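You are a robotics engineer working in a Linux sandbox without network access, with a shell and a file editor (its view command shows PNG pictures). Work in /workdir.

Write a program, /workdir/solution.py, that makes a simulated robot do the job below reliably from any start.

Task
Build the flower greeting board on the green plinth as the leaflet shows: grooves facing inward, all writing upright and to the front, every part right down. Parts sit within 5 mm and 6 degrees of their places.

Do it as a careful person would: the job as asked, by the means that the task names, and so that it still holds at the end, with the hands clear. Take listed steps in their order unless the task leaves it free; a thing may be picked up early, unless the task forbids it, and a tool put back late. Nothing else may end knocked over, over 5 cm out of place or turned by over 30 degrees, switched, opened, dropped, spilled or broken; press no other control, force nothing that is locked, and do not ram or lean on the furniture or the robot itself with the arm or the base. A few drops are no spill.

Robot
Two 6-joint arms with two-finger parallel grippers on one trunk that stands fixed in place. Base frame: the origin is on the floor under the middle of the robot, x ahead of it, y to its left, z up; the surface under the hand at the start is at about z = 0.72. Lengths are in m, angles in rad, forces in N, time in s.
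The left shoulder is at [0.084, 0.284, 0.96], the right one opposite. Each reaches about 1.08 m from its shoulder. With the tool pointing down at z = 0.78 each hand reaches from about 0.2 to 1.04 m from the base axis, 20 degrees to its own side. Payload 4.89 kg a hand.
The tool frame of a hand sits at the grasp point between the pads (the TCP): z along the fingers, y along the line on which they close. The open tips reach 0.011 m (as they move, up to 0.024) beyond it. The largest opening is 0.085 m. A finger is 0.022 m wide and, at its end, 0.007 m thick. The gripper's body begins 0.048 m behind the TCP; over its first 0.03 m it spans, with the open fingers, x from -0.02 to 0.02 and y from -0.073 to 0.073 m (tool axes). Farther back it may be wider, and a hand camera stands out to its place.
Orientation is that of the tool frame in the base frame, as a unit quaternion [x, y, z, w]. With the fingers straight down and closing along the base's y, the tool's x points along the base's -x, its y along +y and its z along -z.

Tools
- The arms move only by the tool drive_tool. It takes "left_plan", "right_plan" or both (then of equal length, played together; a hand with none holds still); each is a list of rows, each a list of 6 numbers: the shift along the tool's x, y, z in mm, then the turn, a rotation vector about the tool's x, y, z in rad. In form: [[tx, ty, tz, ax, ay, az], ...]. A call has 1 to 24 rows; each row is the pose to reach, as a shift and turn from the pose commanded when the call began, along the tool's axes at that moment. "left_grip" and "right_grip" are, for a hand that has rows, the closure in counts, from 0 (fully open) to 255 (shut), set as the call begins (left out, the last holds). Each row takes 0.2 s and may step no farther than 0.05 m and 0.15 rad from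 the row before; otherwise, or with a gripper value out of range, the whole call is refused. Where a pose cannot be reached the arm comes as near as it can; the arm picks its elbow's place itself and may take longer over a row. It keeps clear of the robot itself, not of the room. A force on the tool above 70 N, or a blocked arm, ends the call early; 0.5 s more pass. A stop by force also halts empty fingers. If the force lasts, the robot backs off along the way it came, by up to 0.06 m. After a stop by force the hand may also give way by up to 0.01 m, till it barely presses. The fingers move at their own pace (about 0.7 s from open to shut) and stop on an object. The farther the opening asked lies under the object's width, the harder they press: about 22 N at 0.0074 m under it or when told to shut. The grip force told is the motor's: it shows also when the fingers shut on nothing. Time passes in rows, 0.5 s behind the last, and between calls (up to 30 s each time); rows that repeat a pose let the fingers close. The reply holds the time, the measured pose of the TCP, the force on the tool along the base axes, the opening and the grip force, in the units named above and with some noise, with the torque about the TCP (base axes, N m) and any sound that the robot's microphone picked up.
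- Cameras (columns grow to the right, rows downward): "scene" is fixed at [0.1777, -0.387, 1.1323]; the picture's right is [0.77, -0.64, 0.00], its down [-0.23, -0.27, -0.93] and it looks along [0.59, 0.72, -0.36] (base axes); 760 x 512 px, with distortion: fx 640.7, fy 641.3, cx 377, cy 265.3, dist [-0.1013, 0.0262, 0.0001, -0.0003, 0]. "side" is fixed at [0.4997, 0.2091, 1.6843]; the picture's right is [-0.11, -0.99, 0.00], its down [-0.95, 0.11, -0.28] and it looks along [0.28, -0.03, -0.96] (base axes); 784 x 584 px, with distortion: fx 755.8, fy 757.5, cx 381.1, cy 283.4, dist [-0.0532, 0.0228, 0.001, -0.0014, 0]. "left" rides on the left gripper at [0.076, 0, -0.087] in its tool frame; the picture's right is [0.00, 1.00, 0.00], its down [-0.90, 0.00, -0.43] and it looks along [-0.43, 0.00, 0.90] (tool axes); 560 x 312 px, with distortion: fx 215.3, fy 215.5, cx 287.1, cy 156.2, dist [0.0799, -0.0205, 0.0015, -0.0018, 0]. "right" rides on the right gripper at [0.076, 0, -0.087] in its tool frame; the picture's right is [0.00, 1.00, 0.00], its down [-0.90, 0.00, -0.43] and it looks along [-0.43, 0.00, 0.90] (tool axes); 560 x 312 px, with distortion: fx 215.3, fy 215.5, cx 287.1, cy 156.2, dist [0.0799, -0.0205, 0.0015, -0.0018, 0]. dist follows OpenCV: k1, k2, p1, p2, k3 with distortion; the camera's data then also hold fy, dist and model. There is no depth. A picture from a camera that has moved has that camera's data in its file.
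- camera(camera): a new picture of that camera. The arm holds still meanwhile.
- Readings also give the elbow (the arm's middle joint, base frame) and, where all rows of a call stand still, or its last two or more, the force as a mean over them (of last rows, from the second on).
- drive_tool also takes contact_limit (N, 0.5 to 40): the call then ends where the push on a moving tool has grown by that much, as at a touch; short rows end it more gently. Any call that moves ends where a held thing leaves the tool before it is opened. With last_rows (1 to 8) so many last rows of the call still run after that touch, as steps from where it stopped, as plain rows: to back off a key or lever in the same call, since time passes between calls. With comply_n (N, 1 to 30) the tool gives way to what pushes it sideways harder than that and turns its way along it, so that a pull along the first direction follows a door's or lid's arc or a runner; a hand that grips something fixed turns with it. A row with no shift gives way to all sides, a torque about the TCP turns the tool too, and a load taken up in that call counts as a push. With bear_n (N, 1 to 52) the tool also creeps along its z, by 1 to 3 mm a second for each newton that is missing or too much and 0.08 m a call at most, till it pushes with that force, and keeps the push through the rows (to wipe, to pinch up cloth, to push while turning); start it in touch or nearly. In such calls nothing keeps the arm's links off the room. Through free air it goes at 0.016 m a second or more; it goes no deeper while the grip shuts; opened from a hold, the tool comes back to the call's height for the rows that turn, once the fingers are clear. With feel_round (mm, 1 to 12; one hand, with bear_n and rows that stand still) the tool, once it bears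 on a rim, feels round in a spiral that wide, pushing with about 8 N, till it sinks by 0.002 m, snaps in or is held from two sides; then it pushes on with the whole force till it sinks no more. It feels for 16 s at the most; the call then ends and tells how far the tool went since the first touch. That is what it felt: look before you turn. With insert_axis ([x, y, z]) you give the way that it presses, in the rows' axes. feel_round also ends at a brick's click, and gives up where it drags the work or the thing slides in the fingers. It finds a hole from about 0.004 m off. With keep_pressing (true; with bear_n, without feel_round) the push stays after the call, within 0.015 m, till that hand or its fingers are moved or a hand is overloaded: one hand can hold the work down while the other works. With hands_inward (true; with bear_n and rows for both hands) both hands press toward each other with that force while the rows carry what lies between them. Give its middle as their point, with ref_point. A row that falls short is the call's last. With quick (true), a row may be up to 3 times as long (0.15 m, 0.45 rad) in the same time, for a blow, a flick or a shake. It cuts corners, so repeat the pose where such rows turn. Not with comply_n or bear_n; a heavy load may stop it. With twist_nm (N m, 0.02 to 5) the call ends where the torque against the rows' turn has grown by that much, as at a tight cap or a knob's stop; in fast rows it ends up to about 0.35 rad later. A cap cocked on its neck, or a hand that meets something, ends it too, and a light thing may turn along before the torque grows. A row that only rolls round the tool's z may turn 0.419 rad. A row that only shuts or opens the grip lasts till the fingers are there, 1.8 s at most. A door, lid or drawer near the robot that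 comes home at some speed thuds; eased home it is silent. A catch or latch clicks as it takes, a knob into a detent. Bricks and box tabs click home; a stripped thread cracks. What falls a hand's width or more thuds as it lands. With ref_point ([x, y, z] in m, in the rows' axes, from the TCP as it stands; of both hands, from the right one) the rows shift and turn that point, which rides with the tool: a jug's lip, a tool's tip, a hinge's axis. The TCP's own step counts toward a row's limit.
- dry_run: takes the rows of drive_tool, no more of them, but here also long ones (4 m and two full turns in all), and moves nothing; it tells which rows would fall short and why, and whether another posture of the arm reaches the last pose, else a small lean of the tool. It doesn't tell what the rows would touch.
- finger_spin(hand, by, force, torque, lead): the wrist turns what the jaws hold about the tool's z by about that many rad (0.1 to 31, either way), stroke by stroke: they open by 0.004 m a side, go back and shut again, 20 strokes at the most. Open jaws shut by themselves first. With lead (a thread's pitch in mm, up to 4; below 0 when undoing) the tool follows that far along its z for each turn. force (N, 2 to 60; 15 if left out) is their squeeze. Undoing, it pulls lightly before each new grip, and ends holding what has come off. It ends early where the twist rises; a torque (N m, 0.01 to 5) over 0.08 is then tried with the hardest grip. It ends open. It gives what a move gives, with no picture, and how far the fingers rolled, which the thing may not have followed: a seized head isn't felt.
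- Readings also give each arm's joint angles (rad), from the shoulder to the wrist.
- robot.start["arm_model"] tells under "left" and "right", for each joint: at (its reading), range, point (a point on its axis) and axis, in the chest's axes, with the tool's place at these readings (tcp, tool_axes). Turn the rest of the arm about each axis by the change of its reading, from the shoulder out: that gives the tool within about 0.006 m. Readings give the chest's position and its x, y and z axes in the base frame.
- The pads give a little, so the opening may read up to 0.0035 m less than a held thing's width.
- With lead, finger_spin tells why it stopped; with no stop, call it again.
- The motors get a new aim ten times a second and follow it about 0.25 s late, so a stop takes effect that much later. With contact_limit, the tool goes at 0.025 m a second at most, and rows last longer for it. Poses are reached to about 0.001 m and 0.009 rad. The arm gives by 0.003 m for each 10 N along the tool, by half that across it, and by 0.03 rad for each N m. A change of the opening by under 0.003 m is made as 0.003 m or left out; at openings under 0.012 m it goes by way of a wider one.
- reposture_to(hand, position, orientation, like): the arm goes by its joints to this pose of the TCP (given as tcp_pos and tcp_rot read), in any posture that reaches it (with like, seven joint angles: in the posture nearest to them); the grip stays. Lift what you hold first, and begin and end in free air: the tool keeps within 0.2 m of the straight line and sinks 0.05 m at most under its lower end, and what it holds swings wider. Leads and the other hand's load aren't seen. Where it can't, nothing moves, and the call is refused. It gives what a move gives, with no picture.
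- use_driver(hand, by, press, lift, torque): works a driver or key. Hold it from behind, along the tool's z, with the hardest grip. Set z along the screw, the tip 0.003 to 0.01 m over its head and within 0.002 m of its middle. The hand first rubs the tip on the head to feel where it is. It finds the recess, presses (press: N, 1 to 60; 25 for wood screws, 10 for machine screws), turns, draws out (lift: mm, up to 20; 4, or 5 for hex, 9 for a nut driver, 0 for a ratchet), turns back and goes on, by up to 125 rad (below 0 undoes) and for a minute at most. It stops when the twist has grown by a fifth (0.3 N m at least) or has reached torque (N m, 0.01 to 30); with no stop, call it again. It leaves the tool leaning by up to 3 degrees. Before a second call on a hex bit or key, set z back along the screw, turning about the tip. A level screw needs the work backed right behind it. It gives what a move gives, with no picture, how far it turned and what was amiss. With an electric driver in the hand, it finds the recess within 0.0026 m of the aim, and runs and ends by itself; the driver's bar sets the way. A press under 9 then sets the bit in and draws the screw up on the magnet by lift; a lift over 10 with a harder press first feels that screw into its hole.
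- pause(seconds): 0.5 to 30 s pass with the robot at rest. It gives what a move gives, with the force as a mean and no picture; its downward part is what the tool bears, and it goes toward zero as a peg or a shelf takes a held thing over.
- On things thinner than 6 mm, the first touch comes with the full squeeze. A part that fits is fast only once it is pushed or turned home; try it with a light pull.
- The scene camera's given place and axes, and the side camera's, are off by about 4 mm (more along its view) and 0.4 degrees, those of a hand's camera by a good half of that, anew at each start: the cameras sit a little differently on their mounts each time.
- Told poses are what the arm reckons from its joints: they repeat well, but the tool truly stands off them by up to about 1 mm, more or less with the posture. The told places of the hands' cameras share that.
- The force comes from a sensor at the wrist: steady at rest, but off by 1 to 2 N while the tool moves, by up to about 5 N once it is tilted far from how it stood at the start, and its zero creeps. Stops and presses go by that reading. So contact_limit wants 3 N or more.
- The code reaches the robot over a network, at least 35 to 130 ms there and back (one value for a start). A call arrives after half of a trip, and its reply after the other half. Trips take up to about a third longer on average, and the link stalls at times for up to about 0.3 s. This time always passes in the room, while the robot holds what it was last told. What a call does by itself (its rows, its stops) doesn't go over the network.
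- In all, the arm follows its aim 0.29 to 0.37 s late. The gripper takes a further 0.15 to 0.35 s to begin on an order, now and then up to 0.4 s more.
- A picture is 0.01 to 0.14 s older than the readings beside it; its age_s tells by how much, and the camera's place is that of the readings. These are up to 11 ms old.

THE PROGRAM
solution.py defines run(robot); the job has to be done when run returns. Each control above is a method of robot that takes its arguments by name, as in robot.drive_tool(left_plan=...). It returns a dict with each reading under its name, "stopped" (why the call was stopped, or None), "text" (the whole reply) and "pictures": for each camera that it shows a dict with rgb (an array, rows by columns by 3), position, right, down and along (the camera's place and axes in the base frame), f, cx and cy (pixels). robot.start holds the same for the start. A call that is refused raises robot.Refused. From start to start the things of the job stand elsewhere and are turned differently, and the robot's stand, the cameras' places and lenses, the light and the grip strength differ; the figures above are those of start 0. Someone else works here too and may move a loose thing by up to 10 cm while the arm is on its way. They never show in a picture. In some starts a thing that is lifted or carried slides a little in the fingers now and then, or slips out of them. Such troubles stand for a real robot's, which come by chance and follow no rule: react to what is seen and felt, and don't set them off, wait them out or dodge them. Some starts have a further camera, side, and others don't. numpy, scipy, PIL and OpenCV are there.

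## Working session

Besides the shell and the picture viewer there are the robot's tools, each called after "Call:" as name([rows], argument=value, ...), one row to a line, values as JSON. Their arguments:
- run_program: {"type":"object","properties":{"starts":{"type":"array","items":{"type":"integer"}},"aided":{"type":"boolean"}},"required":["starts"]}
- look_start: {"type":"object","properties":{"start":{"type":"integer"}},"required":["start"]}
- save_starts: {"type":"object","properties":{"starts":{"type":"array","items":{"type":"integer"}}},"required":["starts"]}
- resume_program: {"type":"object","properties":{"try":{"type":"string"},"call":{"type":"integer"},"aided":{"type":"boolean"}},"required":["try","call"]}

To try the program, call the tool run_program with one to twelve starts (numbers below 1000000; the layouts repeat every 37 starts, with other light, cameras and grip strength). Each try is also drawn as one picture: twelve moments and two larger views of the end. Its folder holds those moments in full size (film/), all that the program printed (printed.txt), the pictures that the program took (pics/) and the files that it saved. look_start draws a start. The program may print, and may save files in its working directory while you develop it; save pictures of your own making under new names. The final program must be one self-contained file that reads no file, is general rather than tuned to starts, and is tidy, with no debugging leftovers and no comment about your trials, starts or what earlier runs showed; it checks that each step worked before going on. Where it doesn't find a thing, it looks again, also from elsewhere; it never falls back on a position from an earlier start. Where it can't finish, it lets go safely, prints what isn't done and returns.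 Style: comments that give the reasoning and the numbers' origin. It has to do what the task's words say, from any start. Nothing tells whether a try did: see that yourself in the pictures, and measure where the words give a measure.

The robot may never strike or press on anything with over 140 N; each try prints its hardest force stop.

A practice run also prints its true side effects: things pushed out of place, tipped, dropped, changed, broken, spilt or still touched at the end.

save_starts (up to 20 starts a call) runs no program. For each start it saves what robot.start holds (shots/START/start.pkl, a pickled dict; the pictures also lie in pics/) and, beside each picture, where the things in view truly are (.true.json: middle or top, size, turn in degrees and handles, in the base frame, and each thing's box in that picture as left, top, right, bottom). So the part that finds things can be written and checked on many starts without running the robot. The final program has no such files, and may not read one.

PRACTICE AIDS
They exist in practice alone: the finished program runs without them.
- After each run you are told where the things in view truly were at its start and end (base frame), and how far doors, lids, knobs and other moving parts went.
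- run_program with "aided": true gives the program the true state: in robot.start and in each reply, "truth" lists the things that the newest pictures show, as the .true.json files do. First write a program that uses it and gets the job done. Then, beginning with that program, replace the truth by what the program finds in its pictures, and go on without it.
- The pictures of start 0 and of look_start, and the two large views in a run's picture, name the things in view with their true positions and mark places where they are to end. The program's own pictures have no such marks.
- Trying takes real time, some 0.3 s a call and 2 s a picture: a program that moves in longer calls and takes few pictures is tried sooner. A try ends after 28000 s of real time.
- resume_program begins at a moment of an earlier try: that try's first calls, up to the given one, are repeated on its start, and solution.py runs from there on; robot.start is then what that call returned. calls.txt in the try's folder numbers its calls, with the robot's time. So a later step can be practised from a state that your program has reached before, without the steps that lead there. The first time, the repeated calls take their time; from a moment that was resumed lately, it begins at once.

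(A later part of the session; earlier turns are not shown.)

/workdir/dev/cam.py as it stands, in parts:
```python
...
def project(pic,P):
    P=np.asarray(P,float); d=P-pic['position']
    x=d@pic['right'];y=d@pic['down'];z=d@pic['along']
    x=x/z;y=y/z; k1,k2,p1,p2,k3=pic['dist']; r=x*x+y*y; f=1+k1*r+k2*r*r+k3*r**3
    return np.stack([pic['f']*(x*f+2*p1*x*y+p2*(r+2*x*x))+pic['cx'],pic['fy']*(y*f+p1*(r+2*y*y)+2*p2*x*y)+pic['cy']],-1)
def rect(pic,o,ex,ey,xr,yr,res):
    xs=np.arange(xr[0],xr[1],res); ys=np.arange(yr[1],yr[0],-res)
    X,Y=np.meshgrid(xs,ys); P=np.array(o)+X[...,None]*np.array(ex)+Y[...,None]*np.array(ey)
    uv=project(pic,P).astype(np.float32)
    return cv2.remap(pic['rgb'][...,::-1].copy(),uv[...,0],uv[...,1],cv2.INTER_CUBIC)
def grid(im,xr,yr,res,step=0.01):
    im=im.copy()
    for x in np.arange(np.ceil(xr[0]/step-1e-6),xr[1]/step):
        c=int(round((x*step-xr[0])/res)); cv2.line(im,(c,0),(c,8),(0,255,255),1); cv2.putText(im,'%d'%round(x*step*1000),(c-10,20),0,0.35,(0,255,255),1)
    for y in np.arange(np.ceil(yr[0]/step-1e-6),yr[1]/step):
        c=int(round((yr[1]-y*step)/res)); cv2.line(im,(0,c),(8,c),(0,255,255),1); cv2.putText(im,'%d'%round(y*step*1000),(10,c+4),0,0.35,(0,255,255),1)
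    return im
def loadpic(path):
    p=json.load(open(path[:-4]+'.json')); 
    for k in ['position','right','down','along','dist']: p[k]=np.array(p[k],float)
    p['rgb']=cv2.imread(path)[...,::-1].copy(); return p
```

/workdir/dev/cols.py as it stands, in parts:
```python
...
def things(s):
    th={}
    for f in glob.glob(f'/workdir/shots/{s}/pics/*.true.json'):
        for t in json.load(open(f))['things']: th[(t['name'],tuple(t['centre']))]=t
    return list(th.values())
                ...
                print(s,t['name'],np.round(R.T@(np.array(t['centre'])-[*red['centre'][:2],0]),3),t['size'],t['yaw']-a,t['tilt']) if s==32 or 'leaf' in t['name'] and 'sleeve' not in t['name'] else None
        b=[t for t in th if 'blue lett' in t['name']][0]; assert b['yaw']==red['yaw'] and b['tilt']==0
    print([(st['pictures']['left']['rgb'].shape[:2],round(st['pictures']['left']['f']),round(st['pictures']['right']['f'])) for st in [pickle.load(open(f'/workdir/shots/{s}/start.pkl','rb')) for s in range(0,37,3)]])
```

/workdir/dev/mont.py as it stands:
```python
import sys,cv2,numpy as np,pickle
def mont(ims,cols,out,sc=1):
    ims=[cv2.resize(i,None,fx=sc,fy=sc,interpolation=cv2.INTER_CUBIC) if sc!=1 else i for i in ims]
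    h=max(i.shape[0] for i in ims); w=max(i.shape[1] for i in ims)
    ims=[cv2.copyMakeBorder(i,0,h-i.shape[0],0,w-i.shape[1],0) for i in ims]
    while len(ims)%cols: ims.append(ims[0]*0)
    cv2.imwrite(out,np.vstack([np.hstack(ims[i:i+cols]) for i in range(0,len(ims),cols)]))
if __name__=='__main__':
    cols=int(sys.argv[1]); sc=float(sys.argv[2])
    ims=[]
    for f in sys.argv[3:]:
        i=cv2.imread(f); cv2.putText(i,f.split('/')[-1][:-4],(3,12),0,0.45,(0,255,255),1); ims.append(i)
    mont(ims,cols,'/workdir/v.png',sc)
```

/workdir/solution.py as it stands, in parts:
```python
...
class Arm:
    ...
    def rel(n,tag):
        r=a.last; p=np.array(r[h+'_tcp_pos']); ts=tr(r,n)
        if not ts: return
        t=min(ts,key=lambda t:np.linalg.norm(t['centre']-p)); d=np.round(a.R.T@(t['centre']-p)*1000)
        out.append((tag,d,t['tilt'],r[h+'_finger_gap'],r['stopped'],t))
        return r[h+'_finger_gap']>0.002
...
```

```bash
cd /workdir
python3 - <<'E'
import sys; sys.path.insert(0,'/workdir/dev')
from cam import *
from cols import things
from mont import mont
from scipy.spatial.transform import Rotation as Rot
outs=[]
for s,c in [(32,'side'),(7,'side')]:
    red=[t for t in things(s) if 'red lett' in t['name']][0]; B=Rot.from_euler('z',red['yaw']+90,degrees=True).as_matrix()
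    p=loadpic(f'/workdir/shots/{s}/pics/000_{c}.png')
    for z in (0.0,0.72):
        xr=(-.6,.6); yr=(-.6,.6); res=0.003
        im=rect(p,[*red['centre'][:2],z],B[:,0],B[:,1],xr,yr,res); im=(255*(im/255.)**0.6).astype(np.uint8)
        outs.append(grid(im,xr,yr,res,0.1))
p=loadpic(f'/workdir/shots/7/pics/000_side.png')
for s in (7,32):
    p=loadpic(f'/workdir/shots/{s}/pics/000_side.png')
    im=rect(p,[0,0,0.797],[1,0,0],[0,1,0],xr,yr,res); im=(255*(im/255.)**0.5).astype(np.uint8); outs.append(grid(im,xr,yr,res,0.1))
mont(outs,3,'/workdir/v.png')
E
```

```text
(no output)
```

View /workdir/v.png

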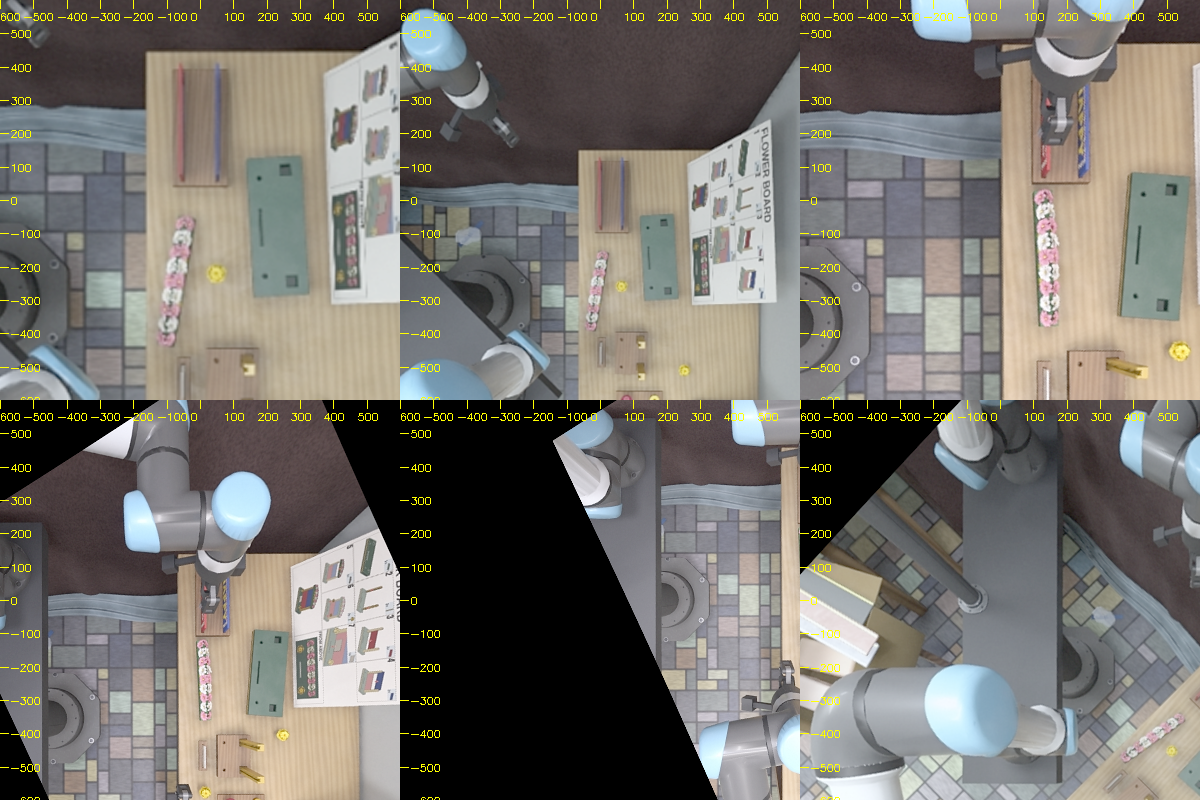

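```bash
cd /workdir
mkdir -p dev/src; cat > dev/src/10_base.py <<'E'
"""Builds the flower greeting board in the leaflet's order: posts, red panel, blue panel, crown,
posies, name card.

Each part goes through the same loop: find it by colour, measure it by fitting its outline, plan a
grasp that suits both the picking and the placing, carry it, let the other hand's camera check how it
lies in the fingers, lower it by feel, and look that it sits. A part that has fallen is searched for in
any pose and, where one grasp cannot right it, passed from hand to hand.

Lengths are in m and angles in rad. A pose is a 4 x 4 matrix in the base frame.
"""
import itertools

import cv2
import numpy as np
from scipy import ndimage
from scipy.spatial.transform import Rotation

X, Y, Z = np.eye(3)
BENCH_Z = 0.72
HANDS = ("left", "right")


class Trouble(Exception):
    """A step did not go as planned; the job looks again and retries."""


# ---------------------------------------------------------------------------------------- geometry

def turn(axis, angle):
    return Rotation.from_rotvec(np.asarray(axis, float) * angle).as_matrix()


def pose(place=(0, 0, 0), axes=np.eye(3)):
    result = np.eye(4)
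    result[:3, :3], result[:3, 3] = axes, place
    return result


def inverse(frame):
    return pose(-frame[:3, :3].T @ frame[:3, 3], frame[:3, :3].T)


def apply(frame, points):
    return np.asarray(points, float) @ frame[:3, :3].T + frame[:3, 3]


def shifted(frame, by):
    return pose(frame[:3, 3] + by, frame[:3, :3])


def nudged(frame, step):
    """The frame shifted by step[:3] and turned by step[3:], both in its own axes."""
    return frame @ pose(step[:3], Rotation.from_rotvec(step[3:]).as_matrix())


def difference(first, second):
    """The step with which nudged() takes the first frame to the second."""
    relative = inverse(first) @ second
    return np.r_[relative[:3, 3], Rotation.from_matrix(relative[:3, :3]).as_rotvec()]


def apart(first, second):
    """Distance and angle between two frames."""
    step = difference(first, second)
    return np.linalg.norm(step[:3]), np.linalg.norm(step[3:])


def between(first, second, shares):
    """Frames at these shares of the straight way from one frame to another."""
    step, shares = difference(first, second), np.asarray(shares, float)[:, None]
    frames = np.tile(np.eye(4), (len(shares), 1, 1))
    frames[:, :3, :3] = Rotation.from_rotvec(shares * step[3:]).as_matrix()
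    frames[:, :3, 3] = shares * step[:3]
    return first @ frames


def unit(vectors):
    return vectors / np.maximum(np.linalg.norm(vectors, axis=-1, keepdims=True), 1e-12)


def wrap(angle):
    return (angle + np.pi) % (2 * np.pi) - np.pi


class Boxes:
    """A set of oriented boxes: their frames and half sizes."""

    def __init__(self, frames=(), halves=()):
        self.frames = np.array(frames, float).reshape(-1, 4, 4)
        self.halves = np.array(halves, float).reshape(-1, 3)

    @classmethod
    def spanning(cls, *corner_pairs):
        """Boxes along the axes, each given by two opposite corners in mm."""
        pairs = np.array(corner_pairs, float) / 1000
        return cls([pose((a + b) / 2) for a, b in pairs], [abs(b - a) / 2 for a, b in pairs])

    def __add__(self, other):
        return Boxes(np.r_[self.frames, other.frames], np.r_[self.halves, other.halves])

    def at(self, frame):
        return Boxes(frame @ self.frames, self.halves)

    def grown(self, by):
        return Boxes(self.frames, self.halves + by)

    def corners(self):
        signs = np.array(list(itertools.product((-1, 1), repeat=3)))
        return np.concatenate([apply(f, signs * h) for f, h in zip(self.frames, self.halves)])

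    def local(self, points):
        """Points (..., 3) in each box's own axes: (..., box, 3)."""
        offsets = points[..., None, :] - self.frames[:, :3, 3]
        return np.einsum("...bi,bij->...bj", offsets, self.frames[:, :3, :3])

    def distance(self, points):
        """Each point's distance to the nearest box, below 0 inside."""
        over = np.abs(self.local(points)) - self.halves
        each = np.linalg.norm(np.maximum(over, 0), axis=-1) + np.minimum(over.max(-1), 0)
        return each.min(-1, initial=1.0)

    def hide(self, eye, points):
        """Which of the points a box hides from the eye (slab test along each line of sight)."""
        start = self.local(eye)
        way = self.local(points) - start
        way[np.abs(way) < 1e-9] = 1e-9
        first, second = (-self.halves - start) / way, (self.halves - start) / way
        enter, leave = np.minimum(first, second).max(-1), np.maximum(first, second).min(-1)
        return ((enter < leave) & (enter < 1) & (leave > 0)).any(-1)

    def gaps(self, frames, others):
        """For each frame: how far these boxes, carried by it, stay from the others.

        The widest gap along the 15 separating axes of a pair, which never overstates the distance.
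        Pairs that are far apart anyway are left out, so gaps are told up to 0.03 m only.
        """
        result = np.full(len(frames), 0.03)
        mine = frames[:, None] @ self.frames
        over = np.maximum(np.abs(others.local(mine[..., :3, 3])) - others.halves, 0)
        near = np.linalg.norm(over, axis=-1) - np.linalg.norm(self.halves, axis=1)[:, None] < 0.03
        n, i, j = np.nonzero(near)
        a, b = mine[n, i], others.frames[j]
        axes_a, axes_b = a[:, :3, :3].swapaxes(1, 2), b[:, :3, :3].swapaxes(1, 2)
        crossed = np.cross(axes_a[:, :, None], axes_b[:, None]).reshape(-1, 9, 3)
        axes = np.concatenate([axes_a, axes_b, unit(crossed)], axis=1)
        gap = (np.abs(axes @ (a[:, :3, 3:] - b[:, :3, 3:]))
               - np.abs(axes @ a[:, :3, :3]) @ self.halves[i][..., None]
               - np.abs(axes @ b[:, :3, :3]) @ others.halves[j][..., None])[..., 0]
        gap[:, 6:][np.linalg.norm(crossed, axis=-1) < 1e-6] = -1
        np.minimum.at(result, n, gap.max(1))
        return result

E
cat > dev/src/20_arm_shape.py <<'E'

# ------------------------------------------------------------------------------- the robot's shape

FULL_GAP = 0.085
CAMERA_PLACE = np.array([0.076, 0, -0.087])  # in the tool frame, from the robot's data
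CAMERA_PITCH = np.arcsin(0.43)               # the camera looks this far in from the tool's z
# The platform between the shoulders and its mast, measured from above.
TRUNK = Boxes.spanning([(-120, -560, 0), (185, 560, 800)], [(-120, -40, 800), (-40, 40, 1600)])


def tip_reach(gap):
    """How far the finger tips stand beyond the TCP: they swing on 57 mm links, 24 mm when shut."""
    return 0.024 - 0.057 + np.sqrt(0.057 ** 2 - (gap / 2 - 0.006) ** 2)


def finger_boxes(gap):
    """Pads, finger backs, knuckle links and palm at this opening, measured with the other hand's camera."""
    half, tip, share = 500 * gap, 1000 * tip_reach(gap), gap / FULL_GAP
    knuckle = np.array([0, 56 + 10 * share, -62 - 24 * share])
    finger = np.array([0, half + 21 + 6 * share, tip - 46])
    boxes = Boxes.spanning([(-19, -42, -100), (19, 42, -75)], [(-19, -22, -75), (19, 22, -46)])
    for side in (1, -1):
        flip = np.array([1, side, 1])
        boxes += Boxes.spanning(flip * [(-11, half, tip - 38), (11, half + 7.5, tip)],
                                flip * [(-8, half, tip - 38), (8, half + 13, tip - 6)],
                                flip * [(-18, half + 1, tip - 52), (18, half + 22, tip - 36)])
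        inner = (np.array([0, 13, -80]), np.array([0, half + 9, tip - 45]), 20)
        for start, end, width in ((knuckle, finger, 16), inner):
            way = flip * (end - start)
            frame = pose(flip * (start + end) / 2000, turn(X, np.arctan2(-way[1], way[2])))
            boxes += Boxes([frame], [np.array([width, 8, np.linalg.norm(way) / 2 + 7]) / 1000])
    return boxes


def hand_boxes(gap):
    """The fingers with the camera, its bracket and the plug box on the other side."""
    mount = turn(Y, -CAMERA_PITCH)
    return (finger_boxes(gap) + Boxes.spanning([(-58, -20, -121), (-30, 20, -80)])
            + Boxes([pose((0.0835, 0, -0.099), mount), pose((0.055, 0, -0.112), mount)],
                    [(0.015, 0.016, 0.015), (0.022, 0.008, 0.007)]))


class Linkage:
    """Closed-form kinematics of one arm in its elbow-up posture, with lengths from its arm_model."""

    # Balls that cover the links: (from point, to point, how many, radius). Points as in solve().
    LINKS = ((0, 1, 7, 0.062), (1, 2, 2, 0.066), (2, 3, 8, 0.048), (4, 5, 4, 0.046),
             (5, 6, 3, 0.044), (7, 8, 7, 0.041))
    RADII = np.concatenate([[radius] * count for _, _, count, radius in LINKS])

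    def __init__(self, model, chest):
        points, across = np.array(model["point"]) + chest, np.array(model["axis"][1])
        self.base = points[0]
        self.offsets = (points - self.base) @ across
        flat = points - np.outer(self.offsets, across)
        self.upper, self.fore = np.linalg.norm(flat[3] - flat[1]), np.linalg.norm(flat[4] - flat[3])
        last_axis = np.array(model["axis"][6])
        self.wrist = np.linalg.norm(np.cross(points[6] - points[5], last_axis))
        self.tool = abs((np.array(model["tcp"]) + chest - points[5]) @ last_axis)
        self.roll_limit = model["range"][6][1]

    def solve(self, tools):
        """For tool poses: whether each is in easy reach, the last joint's angle, and the balls' centres."""
        along, side = tools[:, :3, 2], self.offsets[5]
        centre = tools[:, :3, 3] - self.tool * along
        reach = centre - self.base
        radius = np.maximum(np.hypot(reach[:, 0], reach[:, 1]), abs(side))
        heading = np.arctan2(reach[:, 1], reach[:, 0]) - np.arcsin(side / radius)
        ahead = np.stack([np.cos(heading), np.sin(heading), 0 * heading], 1)
        across = np.cross(Z, ahead)
        bend = np.cross(along, across)
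        fifth = unit(bend)
        wrist = centre - self.wrist * fifth
        out, up = np.sum((wrist - self.base) * ahead, 1), wrist[:, 2] - self.base[2]
        cosine = (out ** 2 + up ** 2 - self.upper ** 2 - self.fore ** 2) / (2 * self.upper * self.fore)
        knee = np.arccos(np.clip(cosine, -1, 1))
        lean = np.arctan2(out, up) - np.arctan2(self.fore * np.sin(knee),
                                                self.upper + self.fore * np.cos(knee))
        elbow = self.base + self.upper * (np.sin(lean)[:, None] * ahead + np.cos(lean)[:, None] * Z)
        roll = np.arctan2(np.sum(fifth * tools[:, :3, 1], 1), -np.sum(fifth * tools[:, :3, 0], 1))
        # Margins: the elbow neither stretched nor folded, the wrist away from its singular posture
        # and not turned back on itself, the last joint short of its stop.
        good = ((knee > 0.3) & (knee < 2.7) & (lean > -1.3) & (radius > 0.19)
                & (np.linalg.norm(bend, axis=1) > 0.35) & (np.sum(fifth * ahead, 1) > -0.3)
                & (np.abs(roll) < self.roll_limit - 0.12))
        inner, outer = self.offsets[1] * across, self.offsets[3] * across
        forearm_end = wrist - side * across + outer
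        points = (self.base + inner, elbow + inner, elbow + outer, forearm_end,
                  forearm_end, wrist - 0.012 * fifth, centre + 0.005 * fifth,
                  centre - 0.012 * along, tools[:, :3, 3] - 0.125 * along)
        balls = [points[a] + share * (points[b] - points[a])
                 for a, b, count, _ in self.LINKS for share in np.linspace(0, 1, count)]
        # The body ends flat at 0.1 m behind the TCP; the last ball also covers its rim.
        return good, roll, np.stack(balls, 1)

E
cat > dev/build.py <<'E'
import glob,sys
src=''.join(open(f).read() for f in sorted(glob.glob('/workdir/dev/src/*.py')))
open('/workdir/dev/sol.py','w').write(src)
if len(sys.argv)>1:
    extra=''.join('\n\n'+open(f).read() for f in sys.argv[1:] if f!='final')
    open('/workdir/solution.py','w').write(src+extra)
E
python3 dev/build.py; cat > dev/t_kin.py <<'E'
import sys; sys.path.insert(0,'/workdir/dev')
from sol import *; import pickle
from cols import things
def tool(r,h): return pose(r[h+'_tcp_pos'],Rotation.from_quat(r[h+'_tcp_rot']).as_matrix())
for s,run in ((23,'006_start23'),(35,'006_start35'),(0,'004_start0')):
    st=pickle.load(open(f'/workdir/shots/{s}/start.pkl','rb')); L=pickle.load(open(f'/workdir/runs/{run}/log.pkl','rb'))
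    red=[t for t in things(s) if 'red lett' in t['name']][0]; B=pose([*red['centre'][:2],0],turn(Z,np.radians(red['yaw']+90)))
    K={h:Linkage(st['arm_model'][h],st['chest position']) for h in HANDS}
    if s==0: print(vars(K['right']))
    for i in ((0,3) if s else (1,4,8,24)):
        r=L[i]['read']
        for h in HANDS if s==0 else ['left']:
            g,roll,b=K[h].solve(tool(r,h)[None]); yy=apply(inverse(B),b[0])[:,1]+Linkage.RADII
            print(s,h,g,np.round(roll,3),r[h+'_joint angles'][6],np.round(b[0,8]-r[h+'_elbow'],3),r[h+'_tcp_pos'],'max y',yy.max().round(3),yy.argmax(),apply(inverse(B),b[0])[yy.argmax()].round(2))
for s in range(37):
    st=pickle.load(open(f'/workdir/shots/{s}/start.pkl','rb'))
    red=[t for t in things(s) if 'red lett' in t['name']][0]; B=pose([*red['centre'][:2],0],turn(Z,np.radians(red['yaw']+90)))
    g,roll,b=Linkage(st['arm_model']['left'],st['chest position']).solve(tool(st,'left')[None]); yy=apply(inverse(B),b[0])[:,1]+Linkage.RADII
    print(s,yy.max().round(2),end='; ')
E
python3 dev/t_kin.py
```

```text
23 left [ True] [-0.463] 0.464 [-0. -0.  0.] [0.5489, 0.0228, 1.1079] max y 0.234 16 [-0.38  0.19  1.35]
23 left [ True] [-0.457] 0.456 [-0.001  0.     0.   ] [0.5402, 0.0294, 1.108] max y 0.232 16 [-0.4   0.18  1.35]
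35 left [ True] [-0.39] 0.391 [-0. -0. -0.] [0.4841, 0.1024, 1.1276] max y 0.228 16 [-0.5   0.18  1.36]
35 left [ True] [0.053] -0.052 [0. 0. 0.] [0.3509, 0.2997, 1.1505] max y 0.215 16 [-0.74  0.17  1.39]
{'base': array([ 0.0598, -0.4199,  0.9599]), 'offsets': array([0.        , 0.13799969, 0.13799969, 0.00697746, 0.00699825,
       0.1339937 , 0.13409119]), 'upper': np.float64(0.42498657077266183), 'fore': np.float64(0.39205706162207865), 'wrist': np.float64(0.10006978331897), 'tool': np.float64(0.2420503800000001), 'roll_limit': 3.05433}
0 left [ True] [-1.249] 1.25 [ 0. -0. -0.] [0.7521, 0.1991, 0.9681] max y 0.06 8 [-0.32 -0.01  1.31]
0 right [ True] [-0.377] -0.377 [ 0.     0.    -0.001] [0.5, -0.45, 1.05] max y -0.608 7 [-0.56 -0.67  1.38]
0 left [ True] [1.194] -1.196 [-0. -0. -0.] [0.7598, 0.2206, 0.9696] max y 0.025 8 [-0.3  -0.04  1.29]
0 right [ True] [-0.377] -0.377 [-0.     0.    -0.001] [0.5, -0.45, 1.05] max y -0.608 7 [-0.56 -0.67  1.38]
0 left [ True] [-0.345] 0.346 [ 0. -0. -0.] [0.4999, 0.1203, 1.0001] max y 0.058 8 [-0.51 -0.01  1.38]
0 right [ True] [-1.557] -1.557 [ 0.  0. -0.] [0.5003, -0.0687, 1.1164] max y -0.544 30 [-0.12 -0.59  1.17]
0 left [ True] [-0.166] 0.168 [ 0.001  0.001 -0.001] [0.5001, 0.0505, 1.1202] max y 0.076 8 [-0.57  0.01  1.38]
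0 right [ True] [-1.555] -1.553 [ 0. -0. -0.] [0.5001, -0.0683, 1.1162] max y -0.544 30 [-0.12 -0.58  1.17]
0 0.11; 1 0.14; 2 0.2; 3 0.14; 4 0.07; 5 0.14; 6 0.0; 7 0.12; 8 0.12; 9 -0.09; 10 -0.09; 11 0.12; 12 0.12; 13 0.13; 14 0.12; 15 0.1; 16 0.13; 17 0.12; 18 0.13; 19 0.12; 20 0.14; 21 0.1; 22 0.07; 23 0.22; 24 0.07; 25 0.12; 26 0.2; 27 0.13; 28 0.21; 29 0.12; 30 0.21; 31 0.22; 32 0.22; 33 0.03; 34 0.12; 35 0.13; 36 0.17; 
```

```bash
cd /workdir
cat > dev/t_col.py <<'E'
import sys; sys.path.insert(0,'/workdir/dev')
from sol import *; import pickle,glob
from cols import things
from cam import project
rng=np.random.default_rng(0)
S={}
for f in sorted(glob.glob('/workdir/runs/006_*/log.pkl')):
    s=int(f.split('start')[1].split('/')[0]); th=things(s); L=[l for l in pickle.load(open(f,'rb')) if l['tag']=='bench']
    red=[t for t in th if 'red lett' in t['name']][0]; B=pose([*red['centre'][:2],0],turn(Z,np.radians(red['yaw']+90)))
    def smp(p,P):
        uv=project(p,P); ok=(uv[:,0]>3)&(uv[:,0]<556)&(uv[:,1]>3)&(uv[:,1]<180); uv=np.round(uv[ok]).astype(int); return p['rgb'][uv[:,1],uv[:,0]].astype(float)
    ws=[]
    for l in L:
        p=list(l['pictures'].values())[0]
        tb=smp(p,apply(B,np.c_[rng.uniform(-.06,.25,800),rng.uniform(-.6,.13,800),np.full(800,.72)])); w=np.median(tb,0); ws.append(w)
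    print(s,np.round(ws[0]),np.round([w[0] for w in ws]),np.round(np.median([w/w[1] for w in ws],0),2))
    w=np.median([w/w[1] for w in ws],0); g=np.array([1.25,1,0.68])/w
    for l in L:
        p=list(l['pictures'].values())[0]
        def add(k,P): S.setdefault(k,[]).append(smp(p,P)*g)
        add('holder',apply(B,np.c_[rng.uniform(.05,.09,60),rng.uniform(-.51,-.41,60),np.full(60,.746)]))
        add('table',apply(B,np.c_[rng.uniform(.16,.26,100),rng.uniform(0.03,.12,100),np.full(100,.72)]))
        for t in th:
            F=pose(t['centre'],turn(Z,np.radians(t['yaw']))); u=rng.uniform(-.5,.5,(80,3))*t['size']; n=t['name']
            if 'plinth' in n: u[:,2]=.014; add('plinth',apply(F,u*[.9,.8,1]))
            if 'post' in n: add('post',apply(F,u*[.4,.4,.6]+[0,0,.02]))
            if 'posy' in n: add('posy',apply(F,u*[.5,.5,.1]+[0,0,.015]))
            if 'red lett' in n: add('red',apply(F,u*[.9,0,.6]+[0,0,.008]))
            if 'blue lett' in n: add('blue',apply(F,u*[.9,0,.6]+[0,0,.008]))
            if 'crown' in n: add('crown',apply(F,u*[.9,.7,.5]))
            if 'card' in n: add('card',apply(F,u*[.8,0,.4]+[0,0,.005]))
from mont import mont
out=[]
for k,v in S.items():
    c=np.concatenate(v); l=np.log(c+6); a=l[:,0]-l[:,1]; b=l[:,1]-l[:,2]
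    im=np.full((400,400,3),128,np.uint8)
    for t in np.arange(-1,2,.25):
        cv2.line(im,(int(130+t*160),0),(int(130+t*160),400),(110,)*3 if t else (0,0,0)); cv2.line(im,(0,int(270-t*160)),(400,int(270-t*160)),(110,)*3 if t else (0,0,0))
    for x,y,cc in zip(a,b,c): cv2.circle(im,(int(130+x*160),int(270-y*160)),1,tuple(int(min(z,255)) for z in cc[::-1]),-1)
    cv2.putText(im,k,(5,20),0,.6,(255,255,255),1); out.append(im)
mont(out,3,'/workdir/v.png')
E
python3 dev/t_col.py
```

```text
1 [147. 120.  97.] [147. 143. 136. 156. 149.] [1.24 1.   0.78]
14 [180. 141. 109.] [180. 176. 164. 169. 149.] [1.28 1.   0.72]
16 [172. 136. 101.] [172. 158. 156. 147. 144.] [1.29 1.   0.72]
2 [161. 131. 106.] [161. 145. 149. 164. 148.] [1.24 1.   0.78]
21 [188. 148. 109.] [188. 178. 172. 178. 196.] [1.29 1.   0.71]
23 [156. 125.  91.] [156. 147. 167. 169. 143.] [1.25 1.   0.72]
24 [221. 171. 129.] [221. 223. 219. 201. 215.] [1.3  1.   0.69]
29 [158. 131. 104.] [158. 171. 157. 146. 152.] [1.22 1.   0.76]
35 [154. 119.  95.] [154. 161. 184. 203. 174.] [1.29 1.   0.73]
4 [157. 126.  95.] [157. 154. 168. 160. 131.] [1.25 1.   0.72]
6 [156. 134. 111.] [156. 170. 149. 134. 155.] [1.19 1.   0.8 ]
9 [133. 106.  78.] [133. 145. 143. 148. 143.] [1.25 1.   0.71]
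```

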